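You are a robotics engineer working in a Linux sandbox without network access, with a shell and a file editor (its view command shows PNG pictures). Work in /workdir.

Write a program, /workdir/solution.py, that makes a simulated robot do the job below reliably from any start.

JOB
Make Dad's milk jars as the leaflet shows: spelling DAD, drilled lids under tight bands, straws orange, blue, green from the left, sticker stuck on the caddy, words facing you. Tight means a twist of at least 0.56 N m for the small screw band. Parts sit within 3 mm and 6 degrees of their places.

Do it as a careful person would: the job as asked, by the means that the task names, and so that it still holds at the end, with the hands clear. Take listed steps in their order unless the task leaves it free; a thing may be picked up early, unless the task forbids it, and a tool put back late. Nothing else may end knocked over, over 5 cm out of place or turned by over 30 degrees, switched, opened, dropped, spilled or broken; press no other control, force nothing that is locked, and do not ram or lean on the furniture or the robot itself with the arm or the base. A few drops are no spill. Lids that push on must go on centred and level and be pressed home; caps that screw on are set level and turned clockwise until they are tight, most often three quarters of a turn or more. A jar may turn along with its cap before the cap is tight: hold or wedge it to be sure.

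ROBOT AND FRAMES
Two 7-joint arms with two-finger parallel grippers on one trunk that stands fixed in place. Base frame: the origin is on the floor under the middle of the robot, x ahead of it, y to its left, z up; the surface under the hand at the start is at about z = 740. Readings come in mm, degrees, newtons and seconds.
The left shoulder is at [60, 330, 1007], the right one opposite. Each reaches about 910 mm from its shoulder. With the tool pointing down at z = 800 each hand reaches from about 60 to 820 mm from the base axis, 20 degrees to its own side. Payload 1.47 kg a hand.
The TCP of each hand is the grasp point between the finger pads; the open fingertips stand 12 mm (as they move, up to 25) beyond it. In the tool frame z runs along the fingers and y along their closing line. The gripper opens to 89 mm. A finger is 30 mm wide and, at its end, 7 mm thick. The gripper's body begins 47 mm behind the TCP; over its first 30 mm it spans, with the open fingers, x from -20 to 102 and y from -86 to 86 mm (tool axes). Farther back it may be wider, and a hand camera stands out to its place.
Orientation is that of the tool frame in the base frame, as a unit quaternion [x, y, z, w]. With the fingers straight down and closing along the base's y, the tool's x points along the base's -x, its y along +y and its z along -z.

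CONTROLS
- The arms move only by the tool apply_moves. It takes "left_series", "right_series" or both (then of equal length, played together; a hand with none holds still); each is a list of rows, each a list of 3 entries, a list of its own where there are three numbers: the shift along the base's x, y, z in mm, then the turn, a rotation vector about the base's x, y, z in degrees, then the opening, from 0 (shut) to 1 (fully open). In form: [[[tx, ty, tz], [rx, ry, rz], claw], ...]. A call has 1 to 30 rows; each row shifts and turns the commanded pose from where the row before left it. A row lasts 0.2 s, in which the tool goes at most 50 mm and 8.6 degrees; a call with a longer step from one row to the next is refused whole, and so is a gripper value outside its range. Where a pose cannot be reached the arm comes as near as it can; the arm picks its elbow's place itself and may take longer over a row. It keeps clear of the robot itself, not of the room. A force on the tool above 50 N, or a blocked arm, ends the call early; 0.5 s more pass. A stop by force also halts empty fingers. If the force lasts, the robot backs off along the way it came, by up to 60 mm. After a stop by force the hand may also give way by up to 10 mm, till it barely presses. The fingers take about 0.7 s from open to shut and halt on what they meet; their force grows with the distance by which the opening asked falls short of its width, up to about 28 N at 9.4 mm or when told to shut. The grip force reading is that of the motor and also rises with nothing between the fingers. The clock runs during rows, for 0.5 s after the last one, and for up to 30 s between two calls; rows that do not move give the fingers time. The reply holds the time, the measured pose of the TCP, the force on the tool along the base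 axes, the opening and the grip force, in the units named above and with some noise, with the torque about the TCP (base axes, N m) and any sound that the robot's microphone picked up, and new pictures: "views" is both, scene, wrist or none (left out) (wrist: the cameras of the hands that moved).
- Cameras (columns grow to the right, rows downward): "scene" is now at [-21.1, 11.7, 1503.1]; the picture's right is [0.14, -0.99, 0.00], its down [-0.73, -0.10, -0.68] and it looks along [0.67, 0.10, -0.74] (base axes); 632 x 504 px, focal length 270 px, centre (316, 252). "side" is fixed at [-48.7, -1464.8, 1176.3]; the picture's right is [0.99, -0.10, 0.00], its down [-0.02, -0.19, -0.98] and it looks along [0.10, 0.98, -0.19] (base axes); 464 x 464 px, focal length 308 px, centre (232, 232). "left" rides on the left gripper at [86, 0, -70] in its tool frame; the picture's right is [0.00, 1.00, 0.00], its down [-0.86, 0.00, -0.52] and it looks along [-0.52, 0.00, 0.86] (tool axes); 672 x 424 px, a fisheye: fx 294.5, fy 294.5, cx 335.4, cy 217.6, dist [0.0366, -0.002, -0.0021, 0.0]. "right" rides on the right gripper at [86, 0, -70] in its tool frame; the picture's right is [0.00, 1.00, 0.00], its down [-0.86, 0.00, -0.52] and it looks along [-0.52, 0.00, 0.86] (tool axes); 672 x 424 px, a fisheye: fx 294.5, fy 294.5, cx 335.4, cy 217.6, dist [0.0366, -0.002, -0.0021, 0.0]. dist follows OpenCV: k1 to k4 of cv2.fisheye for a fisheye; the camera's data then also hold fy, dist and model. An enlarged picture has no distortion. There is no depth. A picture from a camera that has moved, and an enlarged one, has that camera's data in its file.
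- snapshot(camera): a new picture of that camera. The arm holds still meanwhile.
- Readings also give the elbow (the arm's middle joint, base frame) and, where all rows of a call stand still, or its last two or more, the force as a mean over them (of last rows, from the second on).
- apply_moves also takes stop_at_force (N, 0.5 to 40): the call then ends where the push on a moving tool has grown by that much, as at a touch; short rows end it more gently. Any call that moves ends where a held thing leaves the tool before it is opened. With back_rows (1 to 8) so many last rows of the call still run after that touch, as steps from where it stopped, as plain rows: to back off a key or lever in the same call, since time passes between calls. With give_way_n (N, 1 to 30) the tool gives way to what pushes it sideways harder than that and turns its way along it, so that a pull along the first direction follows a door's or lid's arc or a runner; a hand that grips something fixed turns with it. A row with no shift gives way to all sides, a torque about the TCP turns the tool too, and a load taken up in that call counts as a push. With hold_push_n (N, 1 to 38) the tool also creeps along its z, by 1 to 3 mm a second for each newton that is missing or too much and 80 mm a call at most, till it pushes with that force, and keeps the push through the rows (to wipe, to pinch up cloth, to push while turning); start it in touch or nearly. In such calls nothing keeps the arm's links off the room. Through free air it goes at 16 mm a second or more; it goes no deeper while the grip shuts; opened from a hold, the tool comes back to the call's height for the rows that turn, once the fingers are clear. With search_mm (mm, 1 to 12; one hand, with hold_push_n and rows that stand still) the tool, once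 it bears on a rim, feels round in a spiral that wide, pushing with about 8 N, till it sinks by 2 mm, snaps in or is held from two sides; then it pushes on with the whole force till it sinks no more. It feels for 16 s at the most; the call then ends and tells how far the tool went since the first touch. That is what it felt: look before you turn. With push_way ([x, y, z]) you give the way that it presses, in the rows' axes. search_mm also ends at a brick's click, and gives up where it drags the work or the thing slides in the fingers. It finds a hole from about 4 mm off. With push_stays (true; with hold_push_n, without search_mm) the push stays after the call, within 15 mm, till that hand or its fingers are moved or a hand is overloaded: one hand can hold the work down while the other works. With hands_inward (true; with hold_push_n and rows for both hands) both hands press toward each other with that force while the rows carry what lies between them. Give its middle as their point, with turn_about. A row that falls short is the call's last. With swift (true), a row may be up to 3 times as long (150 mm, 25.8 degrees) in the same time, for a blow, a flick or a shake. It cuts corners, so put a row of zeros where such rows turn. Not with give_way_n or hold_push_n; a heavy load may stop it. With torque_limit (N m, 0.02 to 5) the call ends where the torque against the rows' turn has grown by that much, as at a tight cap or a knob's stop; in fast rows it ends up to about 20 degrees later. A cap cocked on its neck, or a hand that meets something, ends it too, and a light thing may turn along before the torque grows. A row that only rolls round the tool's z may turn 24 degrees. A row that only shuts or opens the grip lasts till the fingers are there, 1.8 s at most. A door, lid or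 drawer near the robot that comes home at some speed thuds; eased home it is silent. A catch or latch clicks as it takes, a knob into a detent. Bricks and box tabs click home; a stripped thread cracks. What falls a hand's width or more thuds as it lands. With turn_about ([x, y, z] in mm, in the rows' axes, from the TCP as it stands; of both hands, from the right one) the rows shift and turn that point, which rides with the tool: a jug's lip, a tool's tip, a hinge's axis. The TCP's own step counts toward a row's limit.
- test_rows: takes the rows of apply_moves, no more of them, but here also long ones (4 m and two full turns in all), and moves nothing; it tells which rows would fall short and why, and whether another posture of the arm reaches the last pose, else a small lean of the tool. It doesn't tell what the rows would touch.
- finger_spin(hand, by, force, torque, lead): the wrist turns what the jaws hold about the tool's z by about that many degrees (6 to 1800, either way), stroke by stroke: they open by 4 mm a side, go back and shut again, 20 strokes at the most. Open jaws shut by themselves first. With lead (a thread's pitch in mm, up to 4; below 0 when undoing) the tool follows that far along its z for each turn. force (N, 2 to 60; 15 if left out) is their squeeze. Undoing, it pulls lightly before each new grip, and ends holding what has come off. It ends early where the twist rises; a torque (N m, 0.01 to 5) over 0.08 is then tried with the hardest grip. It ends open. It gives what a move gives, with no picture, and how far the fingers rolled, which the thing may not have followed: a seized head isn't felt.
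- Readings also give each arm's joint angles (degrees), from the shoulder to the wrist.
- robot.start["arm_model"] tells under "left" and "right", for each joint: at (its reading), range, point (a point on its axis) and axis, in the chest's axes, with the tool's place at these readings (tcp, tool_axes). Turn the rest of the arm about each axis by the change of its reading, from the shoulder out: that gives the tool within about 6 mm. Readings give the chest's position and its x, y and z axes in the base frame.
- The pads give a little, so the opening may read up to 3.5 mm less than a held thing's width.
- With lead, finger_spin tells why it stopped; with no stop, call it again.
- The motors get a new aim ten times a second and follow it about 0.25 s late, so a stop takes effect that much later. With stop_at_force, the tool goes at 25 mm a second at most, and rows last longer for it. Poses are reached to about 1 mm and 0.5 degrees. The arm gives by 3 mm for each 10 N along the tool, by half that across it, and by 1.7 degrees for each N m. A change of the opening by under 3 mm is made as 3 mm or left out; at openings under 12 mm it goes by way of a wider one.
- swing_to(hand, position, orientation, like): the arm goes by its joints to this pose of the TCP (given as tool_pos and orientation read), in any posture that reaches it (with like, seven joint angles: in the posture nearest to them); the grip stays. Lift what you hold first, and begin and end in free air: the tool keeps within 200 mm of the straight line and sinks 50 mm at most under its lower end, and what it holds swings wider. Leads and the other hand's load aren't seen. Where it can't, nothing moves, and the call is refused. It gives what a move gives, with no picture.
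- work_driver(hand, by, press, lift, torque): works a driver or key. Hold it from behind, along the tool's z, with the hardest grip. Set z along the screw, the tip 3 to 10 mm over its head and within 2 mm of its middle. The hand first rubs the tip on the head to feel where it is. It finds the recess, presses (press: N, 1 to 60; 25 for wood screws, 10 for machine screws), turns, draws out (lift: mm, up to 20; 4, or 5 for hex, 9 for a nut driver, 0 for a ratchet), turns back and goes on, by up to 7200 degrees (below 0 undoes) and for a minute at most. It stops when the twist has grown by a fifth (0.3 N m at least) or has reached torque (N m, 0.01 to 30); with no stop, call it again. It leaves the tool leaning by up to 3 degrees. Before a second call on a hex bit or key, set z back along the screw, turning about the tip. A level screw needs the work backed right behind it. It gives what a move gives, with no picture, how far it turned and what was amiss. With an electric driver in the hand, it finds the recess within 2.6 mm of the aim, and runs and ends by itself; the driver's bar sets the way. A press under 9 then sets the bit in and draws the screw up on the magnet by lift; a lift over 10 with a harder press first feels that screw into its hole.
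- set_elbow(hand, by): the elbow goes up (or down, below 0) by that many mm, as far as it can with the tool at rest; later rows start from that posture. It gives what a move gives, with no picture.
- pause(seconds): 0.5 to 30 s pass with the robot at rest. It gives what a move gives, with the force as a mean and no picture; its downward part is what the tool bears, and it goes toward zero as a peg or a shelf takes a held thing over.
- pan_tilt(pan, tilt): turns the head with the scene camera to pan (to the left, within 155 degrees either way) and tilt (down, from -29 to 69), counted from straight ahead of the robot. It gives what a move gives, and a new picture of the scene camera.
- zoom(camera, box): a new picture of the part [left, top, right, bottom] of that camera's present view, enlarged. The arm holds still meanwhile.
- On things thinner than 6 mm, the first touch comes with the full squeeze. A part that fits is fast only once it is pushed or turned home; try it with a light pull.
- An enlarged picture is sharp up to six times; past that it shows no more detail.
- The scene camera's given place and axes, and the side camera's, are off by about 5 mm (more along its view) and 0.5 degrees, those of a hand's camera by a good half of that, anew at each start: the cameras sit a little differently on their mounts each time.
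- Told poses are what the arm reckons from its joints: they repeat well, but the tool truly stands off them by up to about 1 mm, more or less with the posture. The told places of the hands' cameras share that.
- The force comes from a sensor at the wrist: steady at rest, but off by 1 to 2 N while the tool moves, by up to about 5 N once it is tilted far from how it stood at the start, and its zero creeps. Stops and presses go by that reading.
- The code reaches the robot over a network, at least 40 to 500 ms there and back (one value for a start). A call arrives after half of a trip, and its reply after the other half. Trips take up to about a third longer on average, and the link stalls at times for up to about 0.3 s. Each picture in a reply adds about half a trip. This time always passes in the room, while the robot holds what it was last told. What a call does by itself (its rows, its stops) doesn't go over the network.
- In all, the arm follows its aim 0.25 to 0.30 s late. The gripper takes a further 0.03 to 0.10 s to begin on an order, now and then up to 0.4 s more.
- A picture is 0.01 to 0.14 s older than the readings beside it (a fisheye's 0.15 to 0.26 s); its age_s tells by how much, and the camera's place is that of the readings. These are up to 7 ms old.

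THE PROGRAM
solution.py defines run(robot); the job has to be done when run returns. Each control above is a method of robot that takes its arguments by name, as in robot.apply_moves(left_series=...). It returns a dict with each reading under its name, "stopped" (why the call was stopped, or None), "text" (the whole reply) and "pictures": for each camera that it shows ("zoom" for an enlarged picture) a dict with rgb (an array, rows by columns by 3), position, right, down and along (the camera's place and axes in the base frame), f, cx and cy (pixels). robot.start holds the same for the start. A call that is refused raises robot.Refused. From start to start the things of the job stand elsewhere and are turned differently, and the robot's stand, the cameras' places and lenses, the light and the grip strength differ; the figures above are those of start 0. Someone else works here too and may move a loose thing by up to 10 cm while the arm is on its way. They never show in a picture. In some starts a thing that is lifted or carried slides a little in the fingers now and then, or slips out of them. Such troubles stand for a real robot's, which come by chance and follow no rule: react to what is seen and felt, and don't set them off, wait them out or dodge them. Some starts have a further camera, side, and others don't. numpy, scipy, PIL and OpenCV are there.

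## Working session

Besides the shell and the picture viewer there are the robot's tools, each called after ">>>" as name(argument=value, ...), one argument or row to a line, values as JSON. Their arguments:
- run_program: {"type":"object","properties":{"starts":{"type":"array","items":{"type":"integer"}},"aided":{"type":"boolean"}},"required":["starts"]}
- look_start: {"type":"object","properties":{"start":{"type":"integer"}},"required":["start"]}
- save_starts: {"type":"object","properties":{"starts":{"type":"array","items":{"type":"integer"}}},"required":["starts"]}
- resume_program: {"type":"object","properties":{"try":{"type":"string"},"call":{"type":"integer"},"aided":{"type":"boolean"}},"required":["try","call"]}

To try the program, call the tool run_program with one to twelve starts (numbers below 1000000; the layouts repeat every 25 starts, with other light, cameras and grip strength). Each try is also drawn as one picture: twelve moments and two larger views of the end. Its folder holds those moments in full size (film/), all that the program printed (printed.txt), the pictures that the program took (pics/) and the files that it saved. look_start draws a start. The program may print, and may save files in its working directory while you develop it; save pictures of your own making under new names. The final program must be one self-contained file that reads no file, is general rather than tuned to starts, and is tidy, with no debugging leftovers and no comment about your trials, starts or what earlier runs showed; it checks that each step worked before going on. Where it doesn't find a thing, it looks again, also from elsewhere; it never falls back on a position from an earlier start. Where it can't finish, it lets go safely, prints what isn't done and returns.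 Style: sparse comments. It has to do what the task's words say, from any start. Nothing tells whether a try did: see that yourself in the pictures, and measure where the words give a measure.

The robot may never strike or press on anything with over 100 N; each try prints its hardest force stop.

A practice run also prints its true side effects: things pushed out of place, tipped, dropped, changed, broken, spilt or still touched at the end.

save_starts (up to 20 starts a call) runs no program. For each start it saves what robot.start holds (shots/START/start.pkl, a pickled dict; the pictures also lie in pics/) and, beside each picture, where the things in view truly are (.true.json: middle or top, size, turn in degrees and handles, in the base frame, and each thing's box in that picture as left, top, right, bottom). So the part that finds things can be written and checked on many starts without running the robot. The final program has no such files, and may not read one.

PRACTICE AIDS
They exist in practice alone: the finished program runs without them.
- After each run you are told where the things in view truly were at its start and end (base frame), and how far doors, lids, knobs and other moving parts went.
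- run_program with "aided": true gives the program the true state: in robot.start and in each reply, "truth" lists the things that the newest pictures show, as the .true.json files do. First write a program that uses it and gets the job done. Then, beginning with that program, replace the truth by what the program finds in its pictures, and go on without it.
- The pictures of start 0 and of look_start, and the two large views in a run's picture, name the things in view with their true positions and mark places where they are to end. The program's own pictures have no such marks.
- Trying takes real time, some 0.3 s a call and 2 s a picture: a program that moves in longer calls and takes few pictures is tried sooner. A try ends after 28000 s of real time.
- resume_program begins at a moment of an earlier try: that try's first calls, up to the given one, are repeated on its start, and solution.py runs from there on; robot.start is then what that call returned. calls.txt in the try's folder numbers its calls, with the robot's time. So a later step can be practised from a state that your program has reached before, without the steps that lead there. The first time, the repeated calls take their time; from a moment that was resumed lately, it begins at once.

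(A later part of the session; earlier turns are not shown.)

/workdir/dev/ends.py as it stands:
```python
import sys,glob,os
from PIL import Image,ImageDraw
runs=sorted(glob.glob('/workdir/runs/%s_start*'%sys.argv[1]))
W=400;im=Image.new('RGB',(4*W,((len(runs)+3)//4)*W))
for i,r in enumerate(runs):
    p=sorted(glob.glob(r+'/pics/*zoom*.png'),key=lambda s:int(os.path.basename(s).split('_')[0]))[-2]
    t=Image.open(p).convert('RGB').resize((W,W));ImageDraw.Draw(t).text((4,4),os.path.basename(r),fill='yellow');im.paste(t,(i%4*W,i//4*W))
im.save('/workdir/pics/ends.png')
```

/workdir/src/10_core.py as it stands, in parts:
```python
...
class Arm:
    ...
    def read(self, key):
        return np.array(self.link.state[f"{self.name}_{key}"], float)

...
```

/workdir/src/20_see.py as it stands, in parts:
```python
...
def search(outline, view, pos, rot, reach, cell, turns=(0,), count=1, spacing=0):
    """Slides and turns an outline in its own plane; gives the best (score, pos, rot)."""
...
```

View /workdir/pics/m.png

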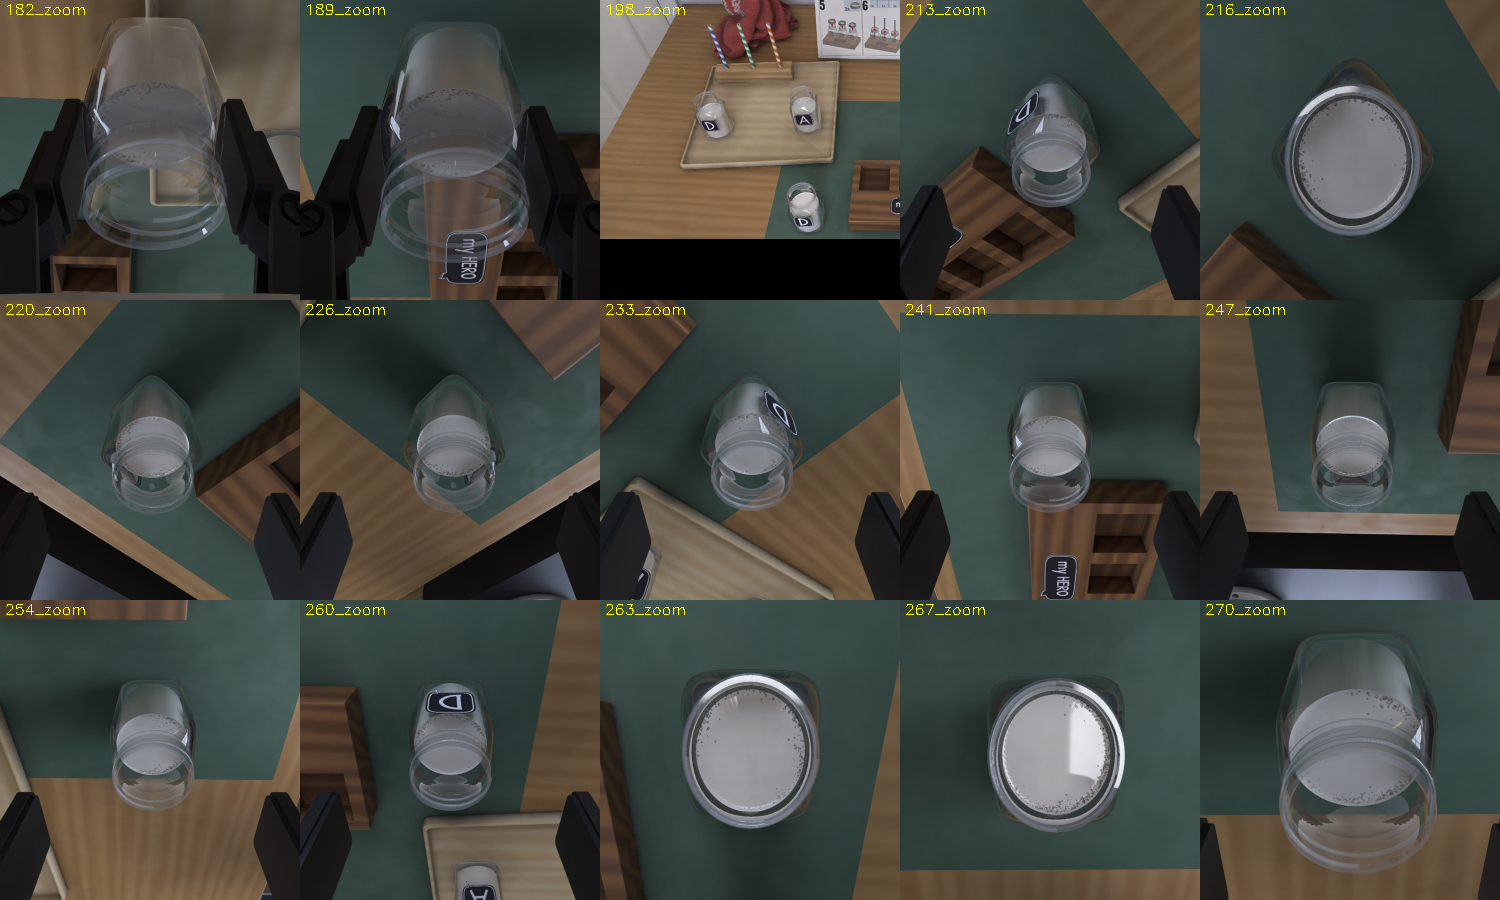

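```bash
cd /workdir && cat src/25_things.py
```

```text
# ---------------------------------------------------------------- the things

class Kind:
    """A sort of thing: its outline from afar, its outline for a first close search, and its parts for the fit."""

    def __init__(self, name, radius, heights, rough, flat, parts, turns=(0,), tile=480):
        self.name, self.radius, self.heights, self.turns, self.tile = name, radius, heights, turns, tile
        self.rough, self.flat, self.parts = rough, flat, parts
        self.outline = functools.reduce(Outline.__add__, parts)
        self.cell = max(0.6, radius / 45)

    def fit(self, view, pos, rot, slack, blur=1.0):
        """Like fit; the score is that of the part that shows worst."""
        _, pos, rot = fit(self.outline, [view], pos, rot, slack, blur)
        return min(fit(part, [view], pos, rot, 0, 0)[0] for part in self.parts), pos, rot

    def spot(self, view, guesses, rot, reach, tilt=0, depth=2):
        """The best (score, pos, rot) within reach of the guesses."""
        turns = (0,) if len(self.turns) == 1 else np.arange(-8, 9, 2)
        hits = [hit for guess in guesses for hit in search(self.flat, view, guess, rot, reach, self.cell, turns, 3, 8)]
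        slack = (3, 3, depth, tilt, tilt, 3 * (len(turns) > 1))
        return best(self.fit(view, pos, rot, slack, 2 * self.cell) for _, pos, rot in ranked(hits)[:4])

    def scan(self, view, middle):
        """Likely places within 240 mm of a point, seen from afar."""
        def around(centre, reach, count):
            return search(self.rough, view, centre, rz(azimuth(centre - view.origin)), reach,
                          max(1.5, self.cell), self.turns, count, 45)

        offsets = np.arange(-240, 240, self.tile) + self.tile / 2
        hits = [hit for x in offsets for y in offsets
                for hit in around(at(middle, self.heights[0]) + (x, y, 0), self.tile / 2, 5)]
        return hits if len(offsets) == 1 else [around(pos, 35, 1)[0] for _, pos, _ in ranked(hits)[:14]]


def box(x0, y0, x1, y1, spacing):
    return path([(x0, y0), (x1, y0), (x1, y1), (x0, y1), (x0, y0)], spacing, STEP)


def bubble(half_width, half_height, look):
    angle = np.linspace(0, 2 * np.pi, 121)
    ring = np.c_[np.cos(angle), np.sin(angle)]
    return path(np.sign(ring) * np.abs(ring) ** 0.4 * (half_width, half_height), 2.5, look)


def strokes(width, *lines):
    """Both edges of white strokes on black."""
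    line = functools.reduce(Outline.__add__, (path(corners, 2, DARK) for corners in lines))
    left, right = (Outline(line.points - inward * width / 2, line.along, inward, UP, DARK)
                   for inward in (line.out, -line.out))
    return left + right


def facing(angle):
    """The frame of an upright sheet whose face looks toward a heading."""
    return np.c_[way(angle + 90), UP, way(angle)]


# The caddy's origin is on its top; its x points from the deck to the pockets.
CADDY_TOP, POCKET_FLOOR, DECK, POCKET_ROW, POCKETS = 774.0, 752.0, -34.0, 26.0, (74.0, 0.0, -74.0)
CADDY_RIM = box(-66, -115, 66, 115, 6)
CADDY_EDGES = sum((box(-2.25, y - 28.25, 54.25, y + 28.25, 4) for y in POCKETS), CADDY_RIM)
CADDY = Kind("caddy", 133, [CADDY_TOP], CADDY_EDGES, CADDY_EDGES, [CADDY_EDGES], range(0, 360, 3))

# The sticker's x runs along its words.
STICKER_EDGE = bubble(42.3, 18, DARK)
WORDS = strokes(1.6, [(-4.2, -2), (-4.2, 9)], [(1.7, -2), (1.7, 9)], [(-12.4, 5), (-16.4, -8.5)], [(13.7, -2), (13.7, 8)],
                [(5, -2), (5, 8)], [(-31.1, -2), (-31.1, 3)], [(-26.2, -2), (-26.2, 3)], [(-20.9, -2), (-20.9, 3)])
STICKER = Kind("sticker", 46, [786.5], STICKER_EDGE, STICKER_EDGE + WORDS, [bubble(40.6, 16.75, LINE), WORDS],
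               range(-132, -23, 6))

# Jars hide all but the front of the pockets; by then the sticker marks the deck.
CADDY_FRONT = sum((path([(-2.25, y + 28.25), (-2.25, y - 28.25)], 4, STEP) for y in POCKETS),
                  CADDY_RIM + STICKER_EDGE.placed(DECK * way(0), rz(-90)))
CADDY_WITH_STICKER = Kind("caddy", 133, [CADDY_TOP], CADDY_FRONT, CADDY_FRONT, [CADDY_EDGES], CADDY.turns)

# A jar's origin is on its milk, this high over its foot; its x looks out of its label.
MILK_HEIGHT, MOUTH, LABEL_PLACE = 59.0, 36.0, np.array([26.7, 0.0, -15.0])
MILK = circle(24.4, 0, STEP) + circle(24.4, 0, PALE, "far")
GLASS = circle(22.5, MOUTH, PALE, "far")
JAR = Kind("jar", 35, [TRAY + MILK_HEIGHT],
           circle(24, 0, PALE, "far") + GLASS + flanks(24.5, -47, 1, -700 * way(0), PALE) + circle(24, -52, PALE, "near"),
           MILK, [MILK + GLASS], tile=120)
BORE = circle(19.15, MOUTH, DARK) + circle(19.15, MOUTH - 9.6, BRIGHT)
JAR_FROM_ABOVE = Kind("jar", 26, [], None, BORE, [BORE])
LABELS = {"A": bubble(18.2, 17.4, DARK) + strokes(2.7, [(-8.7, -10.5), (-1.2, 8)], [(8.7, -10.5), (1.2, 8)]),
          "D": bubble(16.3, 17.4, DARK) + strokes(2.7, [(-5.5, -9), (-5.5, 9)], [
              (-2, -10.3), (2.5, -8.2), (5.5, -4.5), (6.6, 0), (5.7, 4.7), (2.6, 8.8), (-2, 10.8)])}

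# Lids and bands have their origin on their top.
LID_DEPTH, BAND_DEPTH = 3.0, 14.0
RIM = circle(22.7, 0, STEP, "far") + circle(22.7, -2.6, STEP, "near")
HOLE = circle(4.9, -1.3, STEP, "near") + circle(4.9, -2.8, STEP, "far")
LID = Kind("lid", 24, [761.0, TRAY + LID_DEPTH, TABLE + LID_DEPTH, CADDY_TOP + LID_DEPTH],
           circle(22.7, -1, PALE) + RIM + HOLE + HOLE, RIM + HOLE, [RIM, HOLE])
INNER = circle(19.4, 0, STEP)
OUTER = circle(24.9, -0.9, STEP, "far") + circle(24, 0, STEP, "near") + circle(25.6, -BAND_DEPTH, STEP, "near")
BAND = Kind("band", 26, [TRAY + BAND_DEPTH, TABLE + BAND_DEPTH, CADDY_TOP + BAND_DEPTH],
            circle(24.05, 0, PALE) + INNER, INNER + OUTER, [INNER, OUTER])
SHUT_TOP = Kind("lid under its band", 26, [], None, OUTER + HOLE + HOLE, [OUTER + INNER, HOLE.placed(-UP)])

# A straw's colour is known by how red, green and blue swing along its stripes.
STRAW_LENGTH, STRIPE = 150.0, 18.75
STRAW_COLOURS = {"orange": (0.06, 0.39, 0.92), "blue": (0.84, 0.51, 0.18), "green": (0.72, 0.33, 0.61)}


def search_straw(view, top, length, colour, reach, cell):
    """The best (score, top) for an upright straw of this colour that shows over this length."""
    steps = np.arange(-reach, reach, cell)
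    depths = np.arange(2, length, 2.5)
    hits = []
    for x in steps[::2]:
        tops = top + np.c_[np.full_like(steps, x), steps, 0 * steps]
        tones = view.sample(view.project(tops[:, None] - depths[:, None] * UP))
        swing = np.exp(2j * np.pi * depths / STRIPE) @ (tones - tones.mean(axis=1, keepdims=True)) / len(depths)
        matched = np.abs(swing @ STRAW_COLOURS[colour])
        scores = np.nan_to_num(matched - 3 * np.sqrt(np.abs(np.sum(np.abs(swing) ** 2, axis=1) - matched ** 2)))
        hits.append((float(scores.max()), tops[scores.argmax()]))
    return best(hits)


def straw_axis(views, point, low, high):
    """From two views of a straw's sides between two heights over a point: a score, its place there, its direction."""
    scores, normals = [], []
    for view in views:
        frame = facing(azimuth(view.origin - point))
        middle = point + UP * (low + high) / 2
        sides = flanks(3.5, (low - high) / 2, (high - low) / 2, view.origin - point, STEP).placed(0, frame.T)
        _, pos, frame = search(sides, view, middle, frame, 12, 0.5, np.arange(-12, 12.1, 1))[0]
        score, pos, frame = fit(sides, [view], pos, frame, (2, 0, 0, 0, 0, 2))
        scores.append(score)
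        normals.append(unit(np.cross(pos - view.origin, frame[:, 1])))
    axis = unit(np.cross(*normals))
    place = np.linalg.solve([*normals, UP], [*(n @ view.origin for n, view in zip(normals, views)), point[2]])
    return min(scores), place, axis * np.sign(axis[2])


def read_label(view, milk):
    """The best (score, letter, frame of the jar) for the label of the jar that stands here."""
    hits = []
    for letter, label in LABELS.items():
        tries = [search(label, view, milk + rz(angle) @ LABEL_PLACE, facing(angle), 6, 0.6)[0]
                 for angle in azimuth(view.origin - milk) + np.arange(-57, 58, 3)]
        for _, pos, frame in ranked(tries)[:4]:
            score, _, frame = fit(label, [view], pos, frame, (2, 2, 2, 0, 3, 0))
            hits.append((score, letter, frame @ facing(0).T))
    return best(hits)


def fingers(gap):
    """The fingers' silhouette for their own camera, about the middle of the tips."""
    def edge(start, end, out):
        return Outline(np.linspace(start, end, 14), np.subtract(end, start) / 10, out, (1, 0, -1), DARK)

    halves = []
    for s in (1, -1):
        y = s * gap / 2
        halves.append(edge((14.3, y + 3 * s, -0.65), (14.3, y + 6.3 * s, -0.65), UP)
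                      + edge((15, y + 7.4 * s, -3), (15, y + 7.4 * s, -12), (0, s, 0))
                      + edge((7.5, y + 14.1 * s, -19), (7.5, y + 14.1 * s, -30), (0, s, 0))
                      + edge((10, y, -1.4), (-10, y, -1.4), (0, -s, 0))
                      + edge((-14.5, y, -5), (-14.5, y, -30), (0, -s, 0)))
    return halves[0] + halves[1]


def find_fingers(view, pos, rot, gap):
    """How far from their told place the fingers seem to be, with a score."""
    tips = pos + tip_length(gap) * rot[:, 2]
    ray = unit(tips - view.origin)
    frame = np.c_[rot[:, 1], np.cross(ray, rot[:, 1]), ray]
    shape = fingers(gap).placed(0, frame.T @ rot)
    _, found, _ = best(search(shape, view, tips + depth * ray, frame, 12, 0.4)[0] for depth in range(-9, 10, 2))
    score, found, _ = fit(shape, [view], found, frame, (5, 5, 5, 0, 0, 0))
    return score, found - tips
```

>>> run_program(
  starts=[312,313,314,315,316,317,318,319,320,321,322,324],
)

```text
start 312: the program ran to its end; ended at 1334 s after 711 calls; force stops 0; side effects: none; picture: runs/060_start312/film.png
truly, at the start (base frame, mm): oak jar caddy middle [633.0, -71.0, 757.0], turned -138.0 degrees; small mason jar middle [595.0, 220.0, 793.0], turned -90.0 degrees; small drilled lid middle [653.0, -290.0, 759.0], turned -89.0 degrees; striped straw middle [760.0, 200.0, 825.0], turned -90.0 degrees; small mason jar middle [610.0, 127.0, 793.0], turned -90.0 degrees; small drilled lid middle [655.0, -382.0, 759.0], turned -89.0 degrees; striped straw middle [760.0, 320.0, 825.0], turned -90.0 degrees; small mason jar middle [569.0, 292.0, 793.0], turned 3.0 degrees; small drilled lid middle [657.0, -474.0, 759.0], turned -89.0 degrees; striped straw middle [760.0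, 260.0, 825.0], turned -90.0 degrees; speech bubble sticker middle [565.0, -368.0, 786.0], turned -89.0 degrees; small screw band middle [740.0, -288.0, 753.0], turned -89.0 degrees; small screw band middle [744.0, -472.0, 753.0], turned -89.0 degrees; small screw band middle [742.0, -380.0, 753.0], turned -89.0 degrees; jar tray middle [655.0, 220.0, 760.0], turned -90.0 degrees; lid tray middle [650.0, -385.0, 763.0], turned -89.0 degrees
truly, at the end (base frame, mm): oak jar caddy middle [425.0, -9.0, 757.0], turned -92.0 degrees; small mason jar middle [449.0, -85.0, 799.0], turned -92.0 degrees; small drilled lid middle [453.0, 64.0, 847.0], turned -89.0 degrees; striped straw middle [452.0, 64.0, 832.0], turned -124.0 degrees; small mason jar middle [451.0, -10.0, 799.0], turned -92.0 degrees; small drilled lid middle [451.0, -10.0, 847.0], turned -89.0 degrees; striped straw middle [451.0, -10.0, 832.0], turned -124.0 degrees; small mason jar middle [453.0, 64.0, 799.0], turned -91.0 degrees; small drilled lid middle [449.0, -84.0, 847.0], turned -87.0 degrees; striped straw middle [449.0, -84.0, 832.0], turned -123.0 degrees; speech bubble sticker middle [389.0, -8.0, 774.0], turned -93.0 degrees; small screw band middle [453.0, 64.0, 843.0], turned -97.0 degrees; small screw band middle [449.0, -85.0, 843.0], turned -97.0 degrees; small screw band middle [451.0, -10.0, 843.0], turned -98.0 degrees; lid tray middle [648.0, -382.0, 763.0], turned -88.0 degrees

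start 313: the program ran to its end; ended at 1075 s after 694 calls; force stops 0; side effects: none; picture: runs/060_start313/film.png
truly, at the start (base frame, mm): oak jar caddy middle [670.0, 9.0, 757.0], turned 178.0 degrees; small mason jar middle [581.0, 302.0, 793.0], turned -95.0 degrees; small drilled lid middle [653.0, -197.0, 759.0], turned -89.0 degrees; striped straw middle [744.0, 267.0, 825.0], turned -95.0 degrees; small mason jar middle [588.0, 208.0, 793.0], turned -95.0 degrees; small drilled lid middle [654.0, -289.0, 759.0], turned -89.0 degrees; striped straw middle [754.0, 387.0, 825.0], turned -95.0 degrees; small mason jar middle [556.0, 415.0, 793.0], turned 5.0 degrees; small drilled lid middle [655.0, -381.0, 759.0], turned -89.0 degrees; striped straw middle [749.0, 327.0, 825.0], turned -95.0 degrees; speech bubble sticker middle [564.0, -274.0, 786.0], turned -89.0 degrees; small screw band middle [740.0, -196.0, 753.0], turned -89.0 degrees; small screw band middle [742.0, -380.0, 753.0], turned -89.0 degrees; small screw band middle [741.0, -288.0, 753.0], turned -89.0 degrees
truly, at the end (base frame, mm): oak jar caddy middle [427.0, -6.0, 757.0], turned -90.0 degrees; small mason jar middle [453.0, 68.0, 799.0], turned -91.0 degrees; small drilled lid middle [453.0, 68.0, 847.0], turned -87.0 degrees; striped straw middle [453.0, 67.0, 832.0], turned -129.0 degrees; small mason jar middle [452.0, -6.0, 799.0], turned -90.0 degrees; small drilled lid middle [452.0, -5.0, 847.0], turned -89.0 degrees; striped straw middle [453.0, -7.0, 832.0], turned -130.0 degrees; small mason jar middle [453.0, -81.0, 799.0], turned -90.0 degrees; small drilled lid middle [453.0, -81.0, 847.0], turned -90.0 degrees; striped straw middle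 [452.0, -82.0, 832.0], turned -118.0 degrees; speech bubble sticker middle [392.0, -6.0, 774.0], turned -91.0 degrees; small screw band middle [453.0, 68.0, 843.0], turned -95.0 degrees; small screw band middle [453.0, -81.0, 843.0], turned -98.0 degrees; small screw band middle [452.0, -6.0, 843.0], turned -89.0 degrees

start 314: the program ran to its end; ended at 1135 s after 739 calls; force stops 0; side effects: none; picture: runs/060_start314/film.png
truly, at the start (base frame, mm): oak jar caddy middle [606.0, 5.0, 757.0], turned -93.0 degrees; small mason jar middle [582.0, 322.0, 793.0], turned -95.0 degrees; small drilled lid middle [660.0, -185.0, 759.0], turned -90.0 degrees; striped straw middle [745.0, 289.0, 825.0], turned -95.0 degrees; small mason jar middle [590.0, 228.0, 793.0], turned -95.0 degrees; small drilled lid middle [660.0, -277.0, 759.0], turned -90.0 degrees; striped straw middle [755.0, 408.0, 825.0], turned -95.0 degrees; small mason jar middle [550.0, 433.0, 793.0], turned -40.0 degrees; small drilled lid middle [660.0, -369.0, 759.0], turned -90.0 degrees; striped straw middle [750.0, 349.0, 825.0], turned -95.0 degrees; speech bubble sticker middle [570.0, -260.0, 786.0], turned -90.0 degrees; small screw band middle [747.0, -185.0, 753.0], turned -90.0 degrees; small screw band middle [747.0, -369.0, 753.0], turned -90.0 degrees; small screw band middle [747.0, -277.0, 753.0], turned -90.0 degrees; lid tray middle [655.0, -280.0, 763.0], turned -90.0 degrees; jar tray middle [642.0, 317.0, 760.0], turned -95.0 degrees
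truly, at the end (base frame, mm): oak jar caddy middle [428.0, -6.0, 757.0], turned -90.0 degrees; small mason jar middle [454.0, 68.0, 799.0], turned -90.0 degrees; small drilled lid middle [453.0, -80.0, 847.0], turned -78.0 degrees; striped straw middle [455.0, 69.0, 832.0], turned -129.0 degrees; small mason jar middle [454.0, -6.0, 799.0], turned -90.0 degrees; small drilled lid middle [454.0, -6.0, 847.0], turned -91.0 degrees; striped straw middle [454.0, -5.0, 832.0], turned -129.0 degrees; small mason jar middle [453.0, -80.0, 799.0], turned -89.0 degrees; small drilled lid middle [455.0, 69.0, 847.0], turned -91.0 degrees; striped straw middle [453.0, -80.0, 832.0], turned -129.0 degrees; speech bubble sticker middle [393.0, -5.0, 774.0], turned -91.0 degrees; small screw band middle [453.0, -80.0, 843.0], turned -97.0 degrees; small screw band middle [454.0, 68.0, 843.0], turned -96.0 degrees; small screw band middle [454.0, -6.0, 843.0], turned -97.0 degrees

start 315: the program ran to its end; ended at 1186 s after 688 calls; force stops 0; side effects: none; picture: runs/060_start315/film.png
truly, at the start (base frame, mm): oak jar caddy middle [600.0, 5.0, 757.0], turned 6.0 degrees; small mason jar middle [589.0, 312.0, 793.0], turned -89.0 degrees; small drilled lid middle [648.0, -188.0, 759.0], turned -92.0 degrees; striped straw middle [754.0, 296.0, 825.0], turned -89.0 degrees; small mason jar middle [606.0, 220.0, 793.0], turned -89.0 degrees; small drilled lid middle [645.0, -280.0, 759.0], turned -92.0 degrees; striped straw middle [752.0, 416.0, 825.0], turned -89.0 degrees; small mason jar middle [556.0, 396.0, 793.0], turned 145.0 degrees; small drilled lid middle [643.0, -372.0, 759.0], turned -92.0 degrees; striped straw middle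 [753.0, 356.0, 825.0], turned -89.0 degrees; speech bubble sticker middle [555.0, -260.0, 786.0], turned -92.0 degrees; small screw band middle [735.0, -191.0, 753.0], turned -92.0 degrees; small screw band middle [730.0, -374.0, 753.0], turned -92.0 degrees; small screw band middle [732.0, -282.0, 753.0], turned -92.0 degrees
truly, at the end (base frame, mm): oak jar caddy middle [420.0, -11.0, 757.0], turned -94.0 degrees; small mason jar middle [452.0, 62.0, 799.0], turned -94.0 degrees; small drilled lid middle [441.0, -87.0, 847.0], turned -109.0 degrees; striped straw middle [452.0, 62.0, 832.0], turned -123.0 degrees; small mason jar middle [445.0, -12.0, 799.0], turned -94.0 degrees; small drilled lid middle [445.0, -12.0, 847.0], turned -97.0 degrees; striped straw middle [445.0, -10.0, 832.0], turned -123.0 degrees; small mason jar middle [441.0, -87.0, 799.0], turned -94.0 degrees; small drilled lid middle [452.0, 62.0, 847.0], turned -96.0 degrees; striped straw middle [440.0, -87.0, 832.0], turned -122.0 degrees; speech bubble sticker middle [387.0, -9.0, 774.0], turned -95.0 degrees; small screw band middle [441.0, -87.0, 843.0], turned -100.0 degrees; small screw band middle [452.0, 62.0, 843.0], turned -103.0 degrees; small screw band middle [445.0, -12.0, 843.0], turned -101.0 degrees

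start 316: the program ran to its end; ended at 1338 s after 665 calls; force stops 0; side effects: none; picture: runs/060_start316/film.png
truly, at the start (base frame, mm): oak jar caddy middle [635.0, 38.0, 757.0], turned -7.0 degrees; small mason jar middle [595.0, 320.0, 793.0], turned -90.0 degrees; small drilled lid middle [660.0, -185.0, 759.0], turned -90.0 degrees; striped straw middle [760.0, 300.0, 825.0], turned -90.0 degrees; small mason jar middle [610.0, 227.0, 793.0], turned -90.0 degrees; small drilled lid middle [660.0, -277.0, 759.0], turned -90.0 degrees; striped straw middle [760.0, 420.0, 825.0], turned -90.0 degrees; small mason jar middle [548.0, 404.0, 793.0], turned 137.0 degrees; small drilled lid middle [660.0, -369.0, 759.0], turned -90.0 degrees; striped straw middle [760.0, 360.0, 825.0], turned -90.0 degrees; speech bubble sticker middle [570.0, -260.0, 786.0], turned -90.0 degrees; small screw band middle [747.0, -185.0, 753.0], turned -90.0 degrees; small screw band middle [747.0, -369.0, 753.0], turned -90.0 degrees; small screw band middle [747.0, -277.0, 753.0], turned -90.0 degrees; jar tray middle [655.0, 320.0, 760.0], turned -90.0 degrees; lid tray middle [655.0, -280.0, 763.0], turned -90.0 degrees
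truly, at the end (base frame, mm): oak jar caddy middle [426.0, -6.0, 757.0], turned -91.0 degrees; small mason jar middle [452.0, 67.0, 799.0], turned -90.0 degrees; small drilled lid middle [453.0, -7.0, 847.0], turned -91.0 degrees; striped straw middle [453.0, 67.0, 832.0], turned -123.0 degrees; small mason jar middle [452.0, -7.0, 799.0], turned -91.0 degrees; small drilled lid middle [450.0, -80.0, 847.0], turned -91.0 degrees; striped straw middle [453.0, -6.0, 832.0], turned -124.0 degrees; small mason jar middle [450.0, -80.0, 799.0], turned -90.0 degrees; small drilled lid middle [453.0, 67.0, 847.0], turned -89.0 degrees; striped straw middle [450.0, -80.0, 832.0], turned -124.0 degrees; speech bubble sticker middle [391.0, -6.0, 774.0], turned -92.0 degrees; small screw band middle [453.0, 67.0, 843.0], turned -96.0 degrees; small screw band middle [452.0, -7.0, 843.0], turned -98.0 degrees; small screw band middle [451.0, -80.0, 843.0], turned -99.0 degrees

start 317: the program ran to its end; ended at 1291 s after 671 calls; force stops 0; side effects: none; picture: runs/060_start317/film.png
truly, at the start (base frame, mm): oak jar caddy middle [617.0, 48.0, 757.0], turned 178.0 degrees; small mason jar middle [583.0, 317.0, 793.0], turned -84.0 degrees; small drilled lid middle [660.0, -185.0, 759.0], turned -90.0 degrees; striped straw middle [749.0, 315.0, 825.0], turned -84.0 degrees; small mason jar middle [608.0, 227.0, 793.0], turned -84.0 degrees; small drilled lid middle [660.0, -277.0, 759.0], turned -90.0 degrees; striped straw middle [736.0, 435.0, 825.0], turned -84.0 degrees; small mason jar middle [545.0, 418.0, 793.0], turned 103.0 degrees; small drilled lid middle [660.0, -369.0, 759.0], turned -90.0 degrees; striped straw middle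 [743.0, 375.0, 825.0], turned -84.0 degrees; speech bubble sticker middle [570.0, -261.0, 786.0], turned -90.0 degrees; small screw band middle [747.0, -185.0, 753.0], turned -90.0 degrees; small screw band middle [747.0, -369.0, 753.0], turned -90.0 degrees; small screw band middle [747.0, -277.0, 753.0], turned -90.0 degrees; lid tray middle [655.0, -280.0, 763.0], turned -90.0 degrees; jar tray middle [642.0, 324.0, 760.0], turned -84.0 degrees
truly, at the end (base frame, mm): oak jar caddy middle [426.0, -6.0, 757.0], turned -91.0 degrees; small mason jar middle [453.0, 68.0, 799.0], turned -91.0 degrees; small drilled lid middle [452.0, 68.0, 847.0], turned -91.0 degrees; striped straw middle [453.0, 67.0, 832.0], turned -119.0 degrees; small mason jar middle [451.0, -6.0, 799.0], turned -91.0 degrees; small drilled lid middle [452.0, -5.0, 847.0], turned -94.0 degrees; striped straw middle [451.0, -6.0, 832.0], turned -119.0 degrees; small mason jar middle [450.0, -81.0, 799.0], turned -91.0 degrees; small drilled lid middle [450.0, -80.0, 847.0], turned -91.0 degrees; striped straw middle [450.0, -81.0, 832.0], turned -119.0 degrees; speech bubble sticker middle [392.0, -5.0, 774.0], turned -92.0 degrees; small screw band middle [451.0, -6.0, 843.0], turned -99.0 degrees; small screw band middle [453.0, 68.0, 843.0], turned -97.0 degrees; small screw band middle [451.0, -81.0, 843.0], turned -99.0 degrees

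start 318: the program ran to its end; ended at 1123 s after 737 calls; force stops 0; side effects: none; picture: runs/060_start318/film.png
truly, at the start (base frame, mm): oak jar caddy middle [545.0, 3.0, 757.0], turned 88.0 degrees; small mason jar middle [588.0, 309.0, 793.0], turned -89.0 degrees; small drilled lid middle [660.0, -185.0, 759.0], turned -90.0 degrees; striped straw middle [753.0, 291.0, 825.0], turned -89.0 degrees; small mason jar middle [604.0, 216.0, 793.0], turned -89.0 degrees; small drilled lid middle [660.0, -277.0, 759.0], turned -90.0 degrees; striped straw middle [752.0, 411.0, 825.0], turned -89.0 degrees; small mason jar middle [597.0, 402.0, 793.0], turned -89.0 degrees; small drilled lid middle [660.0, -369.0, 759.0], turned -90.0 degrees; striped straw middle [752.0, 351.0, 825.0], turned -89.0 degrees; speech bubble sticker middle [570.0, -260.0, 786.0], turned -90.0 degrees; small screw band middle [747.0, -185.0, 753.0], turned -90.0 degrees; small screw band middle [747.0, -369.0, 753.0], turned -90.0 degrees; small screw band middle [747.0, -277.0, 753.0], turned -90.0 degrees; lid tray middle [655.0, -280.0, 763.0], turned -90.0 degrees
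truly, at the end (base frame, mm): oak jar caddy middle [426.0, -6.0, 757.0], turned -91.0 degrees; small mason jar middle [452.0, -81.0, 799.0], turned -91.0 degrees; small drilled lid middle [453.0, 67.0, 847.0], turned -91.0 degrees; striped straw middle [453.0, 67.0, 832.0], turned -123.0 degrees; small mason jar middle [452.0, -7.0, 799.0], turned -91.0 degrees; small drilled lid middle [452.0, -7.0, 847.0], turned -91.0 degrees; striped straw middle [452.0, -6.0, 832.0], turned -123.0 degrees; small mason jar middle [453.0, 67.0, 799.0], turned -91.0 degrees; small drilled lid middle [452.0, -80.0, 847.0], turned -91.0 degrees; striped straw middle [452.0, -81.0, 832.0], turned -122.0 degrees; speech bubble sticker middle [393.0, -7.0, 774.0], turned -91.0 degrees; small screw band middle [453.0, 67.0, 843.0], turned -93.0 degrees; small screw band middle [452.0, -81.0, 843.0], turned -98.0 degrees; small screw band middle [452.0, -7.0, 843.0], turned -98.0 degrees

start 319: the program ran to its end; ended at 1133 s after 704 calls; force stops 0; side effects: none; picture: runs/060_start319/film.png
truly, at the start (base frame, mm): oak jar caddy middle [603.0, -77.0, 757.0], turned -95.0 degrees; small mason jar middle [594.0, 215.0, 793.0], turned -89.0 degrees; small drilled lid middle [659.0, -278.0, 759.0], turned -92.0 degrees; striped straw middle [760.0, 196.0, 825.0], turned -89.0 degrees; small mason jar middle [610.0, 122.0, 793.0], turned -89.0 degrees; small drilled lid middle [655.0, -370.0, 759.0], turned -92.0 degrees; striped straw middle [758.0, 316.0, 825.0], turned -89.0 degrees; small mason jar middle [603.0, 308.0, 793.0], turned -89.0 degrees; small drilled lid middle [652.0, -462.0, 759.0], turned -92.0 degrees; striped straw middle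 [759.0, 256.0, 825.0], turned -89.0 degrees; speech bubble sticker middle [565.0, -351.0, 786.0], turned -92.0 degrees; small screw band middle [746.0, -281.0, 753.0], turned -92.0 degrees; small screw band middle [739.0, -465.0, 753.0], turned -92.0 degrees; small screw band middle [742.0, -373.0, 753.0], turned -92.0 degrees; jar tray middle [655.0, 215.0, 760.0], turned -89.0 degrees
truly, at the end (base frame, mm): oak jar caddy middle [428.0, -4.0, 757.0], turned -90.0 degrees; small mason jar middle [452.0, -78.0, 799.0], turned -90.0 degrees; small drilled lid middle [453.0, -78.0, 847.0], turned -92.0 degrees; striped straw middle [454.0, 69.0, 832.0], turned -117.0 degrees; small mason jar middle [453.0, -4.0, 799.0], turned -90.0 degrees; small drilled lid middle [453.0, -4.0, 847.0], turned -106.0 degrees; striped straw middle [453.0, -5.0, 832.0], turned -122.0 degrees; small mason jar middle [454.0, 69.0, 799.0], turned -90.0 degrees; small drilled lid middle [455.0, 69.0, 847.0], turned -93.0 degrees; striped straw middle [452.0, -79.0, 832.0], turned -122.0 degrees; speech bubble sticker middle [394.0, -3.0, 774.0], turned -91.0 degrees; small screw band middle [452.0, -78.0, 843.0], turned -98.0 degrees; small screw band middle [455.0, 69.0, 843.0], turned -101.0 degrees; small screw band middle [453.0, -4.0, 843.0], turned -101.0 degrees; lid tray middle [646.0, -369.0, 763.0], turned -92.0 degrees

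start 320: the program ran to its end; ended at 1249 s after 683 calls; force stops 0; side effects: none; picture: runs/060_start320/film.png
truly, at the start (base frame, mm): oak jar caddy middle [549.0, 56.0, 757.0], turned 24.0 degrees; small mason jar middle [581.0, 349.0, 793.0], turned -92.0 degrees; small drilled lid middle [660.0, -135.0, 759.0], turned -90.0 degrees; striped straw middle [746.0, 325.0, 825.0], turned -92.0 degrees; small mason jar middle [594.0, 256.0, 793.0], turned -92.0 degrees; small drilled lid middle [660.0, -227.0, 759.0], turned -90.0 degrees; striped straw middle [749.0, 445.0, 825.0], turned -92.0 degrees; small mason jar middle [594.0, 442.0, 793.0], turned -92.0 degrees; small drilled lid middle [660.0, -319.0, 759.0], turned -90.0 degrees; striped straw middle [748.0, 385.0, 825.0], turned -92.0 degrees; speech bubble sticker middle [570.0, -211.0, 786.0], turned -90.0 degrees; small screw band middle [747.0, -135.0, 753.0], turned -90.0 degrees; small screw band middle [747.0, -319.0, 753.0], turned -90.0 degrees; small screw band middle [747.0, -227.0, 753.0], turned -90.0 degrees; lid tray middle [655.0, -230.0, 763.0], turned -90.0 degrees; jar tray middle [641.0, 348.0, 760.0], turned -92.0 degrees
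truly, at the end (base frame, mm): oak jar caddy middle [425.0, -6.0, 757.0], turned -90.0 degrees; small mason jar middle [450.0, -80.0, 799.0], turned -91.0 degrees; small drilled lid middle [451.0, 69.0, 847.0], turned -92.0 degrees; striped straw middle [452.0, 69.0, 832.0], turned -126.0 degrees; small mason jar middle [452.0, -6.0, 799.0], turned -90.0 degrees; small drilled lid middle [450.0, -80.0, 847.0], turned -92.0 degrees; striped straw middle [452.0, -6.0, 832.0], turned -126.0 degrees; small mason jar middle [451.0, 69.0, 799.0], turned -90.0 degrees; small drilled lid middle [452.0, -6.0, 847.0], turned -90.0 degrees; striped straw middle [450.0, -80.0, 832.0], turned -125.0 degrees; speech bubble sticker middle [390.0, -6.0, 774.0], turned -91.0 degrees; small screw band middle [451.0, 69.0, 843.0], turned -98.0 degrees; small screw band middle [450.0, -80.0, 843.0], turned -100.0 degrees; small screw band middle [452.0, -6.0, 843.0], turned -97.0 degrees

start 321: the program ran to its end; ended at 1156 s after 715 calls; force stops 0; side effects: none; picture: runs/060_start321/film.png
truly, at the start (base frame, mm): oak jar caddy middle [535.0, 43.0, 757.0], turned -169.0 degrees; small mason jar middle [582.0, 314.0, 793.0], turned -89.0 degrees; small drilled lid middle [660.0, -185.0, 759.0], turned -90.0 degrees; striped straw middle [747.0, 298.0, 825.0], turned -89.0 degrees; small mason jar middle [599.0, 221.0, 793.0], turned -89.0 degrees; small drilled lid middle [660.0, -277.0, 759.0], turned -90.0 degrees; striped straw middle [744.0, 418.0, 825.0], turned -89.0 degrees; small mason jar middle [589.0, 407.0, 793.0], turned -89.0 degrees; small drilled lid middle [660.0, -369.0, 759.0], turned -90.0 degrees; striped straw middle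 [746.0, 358.0, 825.0], turned -89.0 degrees; speech bubble sticker middle [570.0, -261.0, 786.0], turned -90.0 degrees; small screw band middle [747.0, -185.0, 753.0], turned -90.0 degrees; small screw band middle [747.0, -369.0, 753.0], turned -90.0 degrees; small screw band middle [747.0, -277.0, 753.0], turned -90.0 degrees; jar tray middle [642.0, 315.0, 760.0], turned -89.0 degrees
truly, at the end (base frame, mm): oak jar caddy middle [428.0, -7.0, 757.0], turned -90.0 degrees; small mason jar middle [454.0, -81.0, 799.0], turned -90.0 degrees; small drilled lid middle [454.0, -81.0, 847.0], turned -89.0 degrees; striped straw middle [453.0, 68.0, 832.0], turned -122.0 degrees; small mason jar middle [454.0, -7.0, 799.0], turned -90.0 degrees; small drilled lid middle [454.0, -8.0, 847.0], turned -90.0 degrees; striped straw middle [454.0, -7.0, 832.0], turned -122.0 degrees; small mason jar middle [453.0, 67.0, 799.0], turned -89.0 degrees; small drilled lid middle [454.0, 67.0, 847.0], turned -88.0 degrees; striped straw middle [454.0, -81.0, 832.0], turned -122.0 degrees; speech bubble sticker middle [395.0, -7.0, 774.0], turned -90.0 degrees; small screw band middle [454.0, -81.0, 843.0], turned -96.0 degrees; small screw band middle [453.0, 67.0, 843.0], turned -96.0 degrees; small screw band middle [454.0, -7.0, 843.0], turned -96.0 degrees
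band 1: the fingers met something beside the band

start 322: the program ran to its end; ended at 1303 s after 681 calls; force stops 0; side effects: none; picture: runs/060_start322/film.png
truly, at the start (base frame, mm): oak jar caddy middle [658.0, 38.0, 757.0], turned 162.0 degrees; small mason jar middle [595.0, 320.0, 793.0], turned -90.0 degrees; small drilled lid middle [660.0, -185.0, 759.0], turned -90.0 degrees; striped straw middle [760.0, 300.0, 825.0], turned -90.0 degrees; small mason jar middle [610.0, 227.0, 793.0], turned -90.0 degrees; small drilled lid middle [660.0, -277.0, 759.0], turned -90.0 degrees; striped straw middle [760.0, 420.0, 825.0], turned -90.0 degrees; small mason jar middle [586.0, 432.0, 793.0], turned -124.0 degrees; small drilled lid middle [660.0, -369.0, 759.0], turned -90.0 degrees; striped straw middle [760.0, 360.0, 825.0], turned -90.0 degrees; speech bubble sticker middle [570.0, -261.0, 786.0], turned -90.0 degrees; small screw band middle [747.0, -185.0, 753.0], turned -90.0 degrees; small screw band middle [747.0, -369.0, 753.0], turned -90.0 degrees; small screw band middle [747.0, -277.0, 753.0], turned -90.0 degrees
truly, at the end (base frame, mm): oak jar caddy middle [423.0, -8.0, 757.0], turned -93.0 degrees; small mason jar middle [453.0, 66.0, 799.0], turned -92.0 degrees; small drilled lid middle [446.0, -83.0, 847.0], turned -91.0 degrees; striped straw middle [452.0, 66.0, 832.0], turned -123.0 degrees; small mason jar middle [448.0, -8.0, 799.0], turned -93.0 degrees; small drilled lid middle [453.0, 66.0, 847.0], turned -92.0 degrees; striped straw middle [448.0, -8.0, 832.0], turned -123.0 degrees; small mason jar middle [446.0, -83.0, 799.0], turned -92.0 degrees; small drilled lid middle [448.0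, -9.0, 847.0], turned -92.0 degrees; striped straw middle [445.0, -83.0, 832.0], turned -124.0 degrees; speech bubble sticker middle [389.0, -6.0, 774.0], turned -94.0 degrees; small screw band middle [446.0, -83.0, 843.0], turned -98.0 degrees; small screw band middle [453.0, 66.0, 843.0], turned -99.0 degrees; small screw band middle [448.0, -8.0, 843.0], turned -98.0 degrees

start 324: the program ran to its end; ended at 1252 s after 639 calls; force stops 0; side effects: none; picture: runs/060_start324/film.png
truly, at the start (base frame, mm): oak jar caddy middle [649.0, 13.0, 757.0], turned 175.0 degrees; small mason jar middle [589.0, 327.0, 793.0], turned -91.0 degrees; small drilled lid middle [654.0, -185.0, 759.0], turned -96.0 degrees; striped straw middle [753.0, 304.0, 825.0], turned -91.0 degrees; small mason jar middle [602.0, 234.0, 793.0], turned -91.0 degrees; small drilled lid middle [644.0, -277.0, 759.0], turned -96.0 degrees; striped straw middle [756.0, 423.0, 825.0], turned -91.0 degrees; small mason jar middle [548.0, 441.0, 793.0], turned -62.0 degrees; small drilled lid middle [634.0, -368.0, 759.0], turned -96.0 degrees; striped straw middle [754.0, 364.0, 825.0], turned -91.0 degrees; speech bubble sticker middle [556.0, -251.0, 786.0], turned -96.0 degrees; small screw band middle [740.0, -194.0, 753.0], turned -96.0 degrees; small screw band middle [721.0, -377.0, 753.0], turned -96.0 degrees; small screw band middle [731.0, -286.0, 753.0], turned -96.0 degrees; lid tray middle [639.0, -279.0, 763.0], turned -96.0 degrees; jar tray middle [649.0, 326.0, 760.0], turned -91.0 degrees
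truly, at the end (base frame, mm): oak jar caddy middle [427.0, -5.0, 757.0], turned -90.0 degrees; small mason jar middle [453.0, 69.0, 799.0], turned -90.0 degrees; small drilled lid middle [452.0, -78.0, 847.0], turned -98.0 degrees; striped straw middle [453.0, 69.0, 832.0], turned -125.0 degrees; small mason jar middle [453.0, -6.0, 799.0], turned -91.0 degrees; small drilled lid middle [453.0, -6.0, 847.0], turned -98.0 degrees; striped straw middle [453.0, -6.0, 832.0], turned -125.0 degrees; small mason jar middle [452.0, -78.0, 799.0], turned -90.0 degrees; small drilled lid middle [453.0, 69.0, 847.0], turned -96.0 degrees; striped straw middle [451.0, -79.0, 832.0], turned -125.0 degrees; speech bubble sticker middle [392.0, -5.0, 774.0], turned -91.0 degrees; small screw band middle [452.0, -78.0, 843.0], turned -104.0 degrees; small screw band middle [453.0, 69.0, 843.0], turned -102.0 degrees; small screw band middle [453.0, -6.0, 843.0], turned -103.0 degrees
```

```bash
cd /workdir && python3 dev/ends.py 060 && python3 -c "
from PIL import Image
im=Image.open('pics/ends.png'); im.resize((1200,900)).save('pics/ends_s.png')"
```

```text
(no output)
```

View /workdir/pics/ends_s.png

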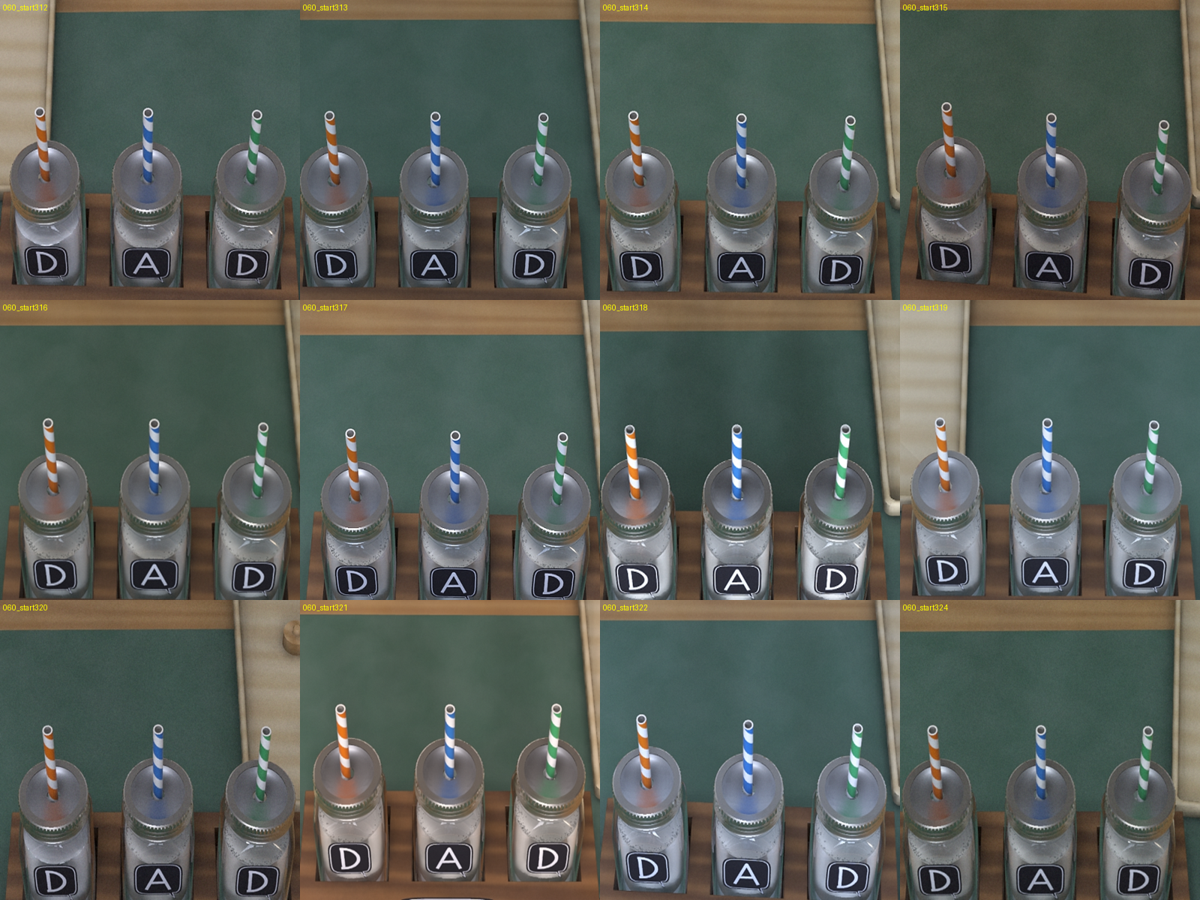

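```bash
cd /workdir && python3 - <<'E'
import glob,re,json,numpy as np
for d in sorted(glob.glob('runs/05[0-7]*')+glob.glob('runs/04[67]*')):
    try: say=open(d+'/say.txt').read(); logs=[json.loads(l) for l in open(d+'/log.jsonl')]
    except: continue
    sp=[l for l in say.split('\n') if 'fingers rolled' in l]
    if len(sp)!=3: continue
    tw=[(re.search(r'at about ([\d.]+) N m',l) or [0,'ask'])[1]+'/'+re.search(r'rolled: (-?[\d.]+)',l)[1] for l in sp]
    T={}
    for g in logs:
        for t in g['truth']:
            if ('band' in t['name'] or 'mason' in t['name']) and abs(t['centre'][0]-453)<20: T[(t['name'][-3:],round((t['centre'][1]+6)/74))]=t['yaw']
    try: print(d[5:],[(tw[i],int(T[('and',k)]-T[('jar',k)])) for i,k in enumerate((1,0,-1))])
    except KeyError: pass
E
grep -h "fingers rolled" runs/057_start224/say.txt runs/057_start229/say.txt| cut -c1-600 | head -3
```

```text
046_start102 [('ask/529.0', -11), ('ask/439.0', -9), ('ask/399.0', -7)]
046_start107 [('ask/375.0', -17), ('ask/385.0', -3), ('ask/489.0', -5)]
046_start113 [('ask/355.0', -5), ('ask/405.0', -7), ('ask/546.0', -9)]
046_start34 [('ask/437.0', -9), ('ask/409.0', -9), ('ask/349.0', -8)]
046_start37 [('ask/398.0', -6), ('ask/359.0', -5), ('ask/438.0', -5)]
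046_start50 [('ask/410.0', -7), ('ask/438.0', -5), ('ask/627.0', -8)]
046_start51 [('ask/343.0', -7), ('ask/344.0', -7), ('ask/398.0', -6)]
046_start54 [('ask/449.0', -8), ('ask/399.0', -7), ('ask/412.0', -7)]
046_start55 [('ask/368.0', -10), ('ask/449.0', -10), ('ask/442.0', -13)]
046_start58 [('ask/353.0', -9), ('ask/350.0', -7), ('ask/349.0', -12)]
046_start64 [('ask/409.0', -6), ('ask/409.0', -7), ('ask/457.0', -7)]
046_start65 [('ask/468.0', -8), ('ask/535.0', -10), ('ask/355.0', -22)]
047_start145 [('ask/492.0', -7), ('ask/440.0', -9), ('ask/399.0', -6)]
050_start119 [('ask/343.0', -10), ('ask/445.0', -8), ('ask/489.0', -8)]
050_start124 [('ask/495.0', -14), ('ask/455.0', -14), ('ask/355.0', -19)]
056_start221 [('ask/455.0', -8), ('ask/349.0', -7), ('ask/392.0', -7)]
057_start224 [('0.68/349.0', -12), ('ask/455.0', -13), ('ask/415.0', -15)]
057_start225 [('ask/410.0', -6), ('ask/399.0', -7), ('ask/410.0', -8)]
057_start226 [('ask/548.0', -8), ('ask/495.0', -8), ('ask/529.0', -7)]
057_start229 [('ask/368.0', -14), ('ask/350.0', -18), ('ask/409.0', -9)]
057_start232 [('ask/398.0', -6), ('ask/543.0', -8), ('ask/445.0', -9)]
057_start233 [('ask/489.0', -11), ('ask/529.0', -9), ('ask/535.0', -8)]
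057_start236 [('ask/392.0', -6), ('ask/489.0', -6), ('ask/495.0', -9)]
057_start242 [('ask/399.0', -6), ('ask/398.0', -7), ('ask/546.0', -9)]
057_start245 [('ask/490.0', -9), ('ask/399.0', -6), ('ask/399.0', -5)]
057_start246 [('ask/410.0', -7), ('ask/392.0', -7), ('ask/360.0', -5)]
057_start247 [('ask/349.0', -6), ('ask/345.0', -7), ('ask/345.0', -8)]
#509 1630s ['fingers rolled: 349.0', 'strokes: 4', 'stopped: it turns too hard, or the strokes slip, at about 0.68 N m']
#550 1980s ['fingers rolled: 455.0', 'strokes: 6', 'stopped: the twist at the wrist rose to the torque asked for']
#591 2283s ['fingers rolled: 415.0', 'strokes: 5', 'stopped: the twist at the wrist rose to the torque asked for']
```

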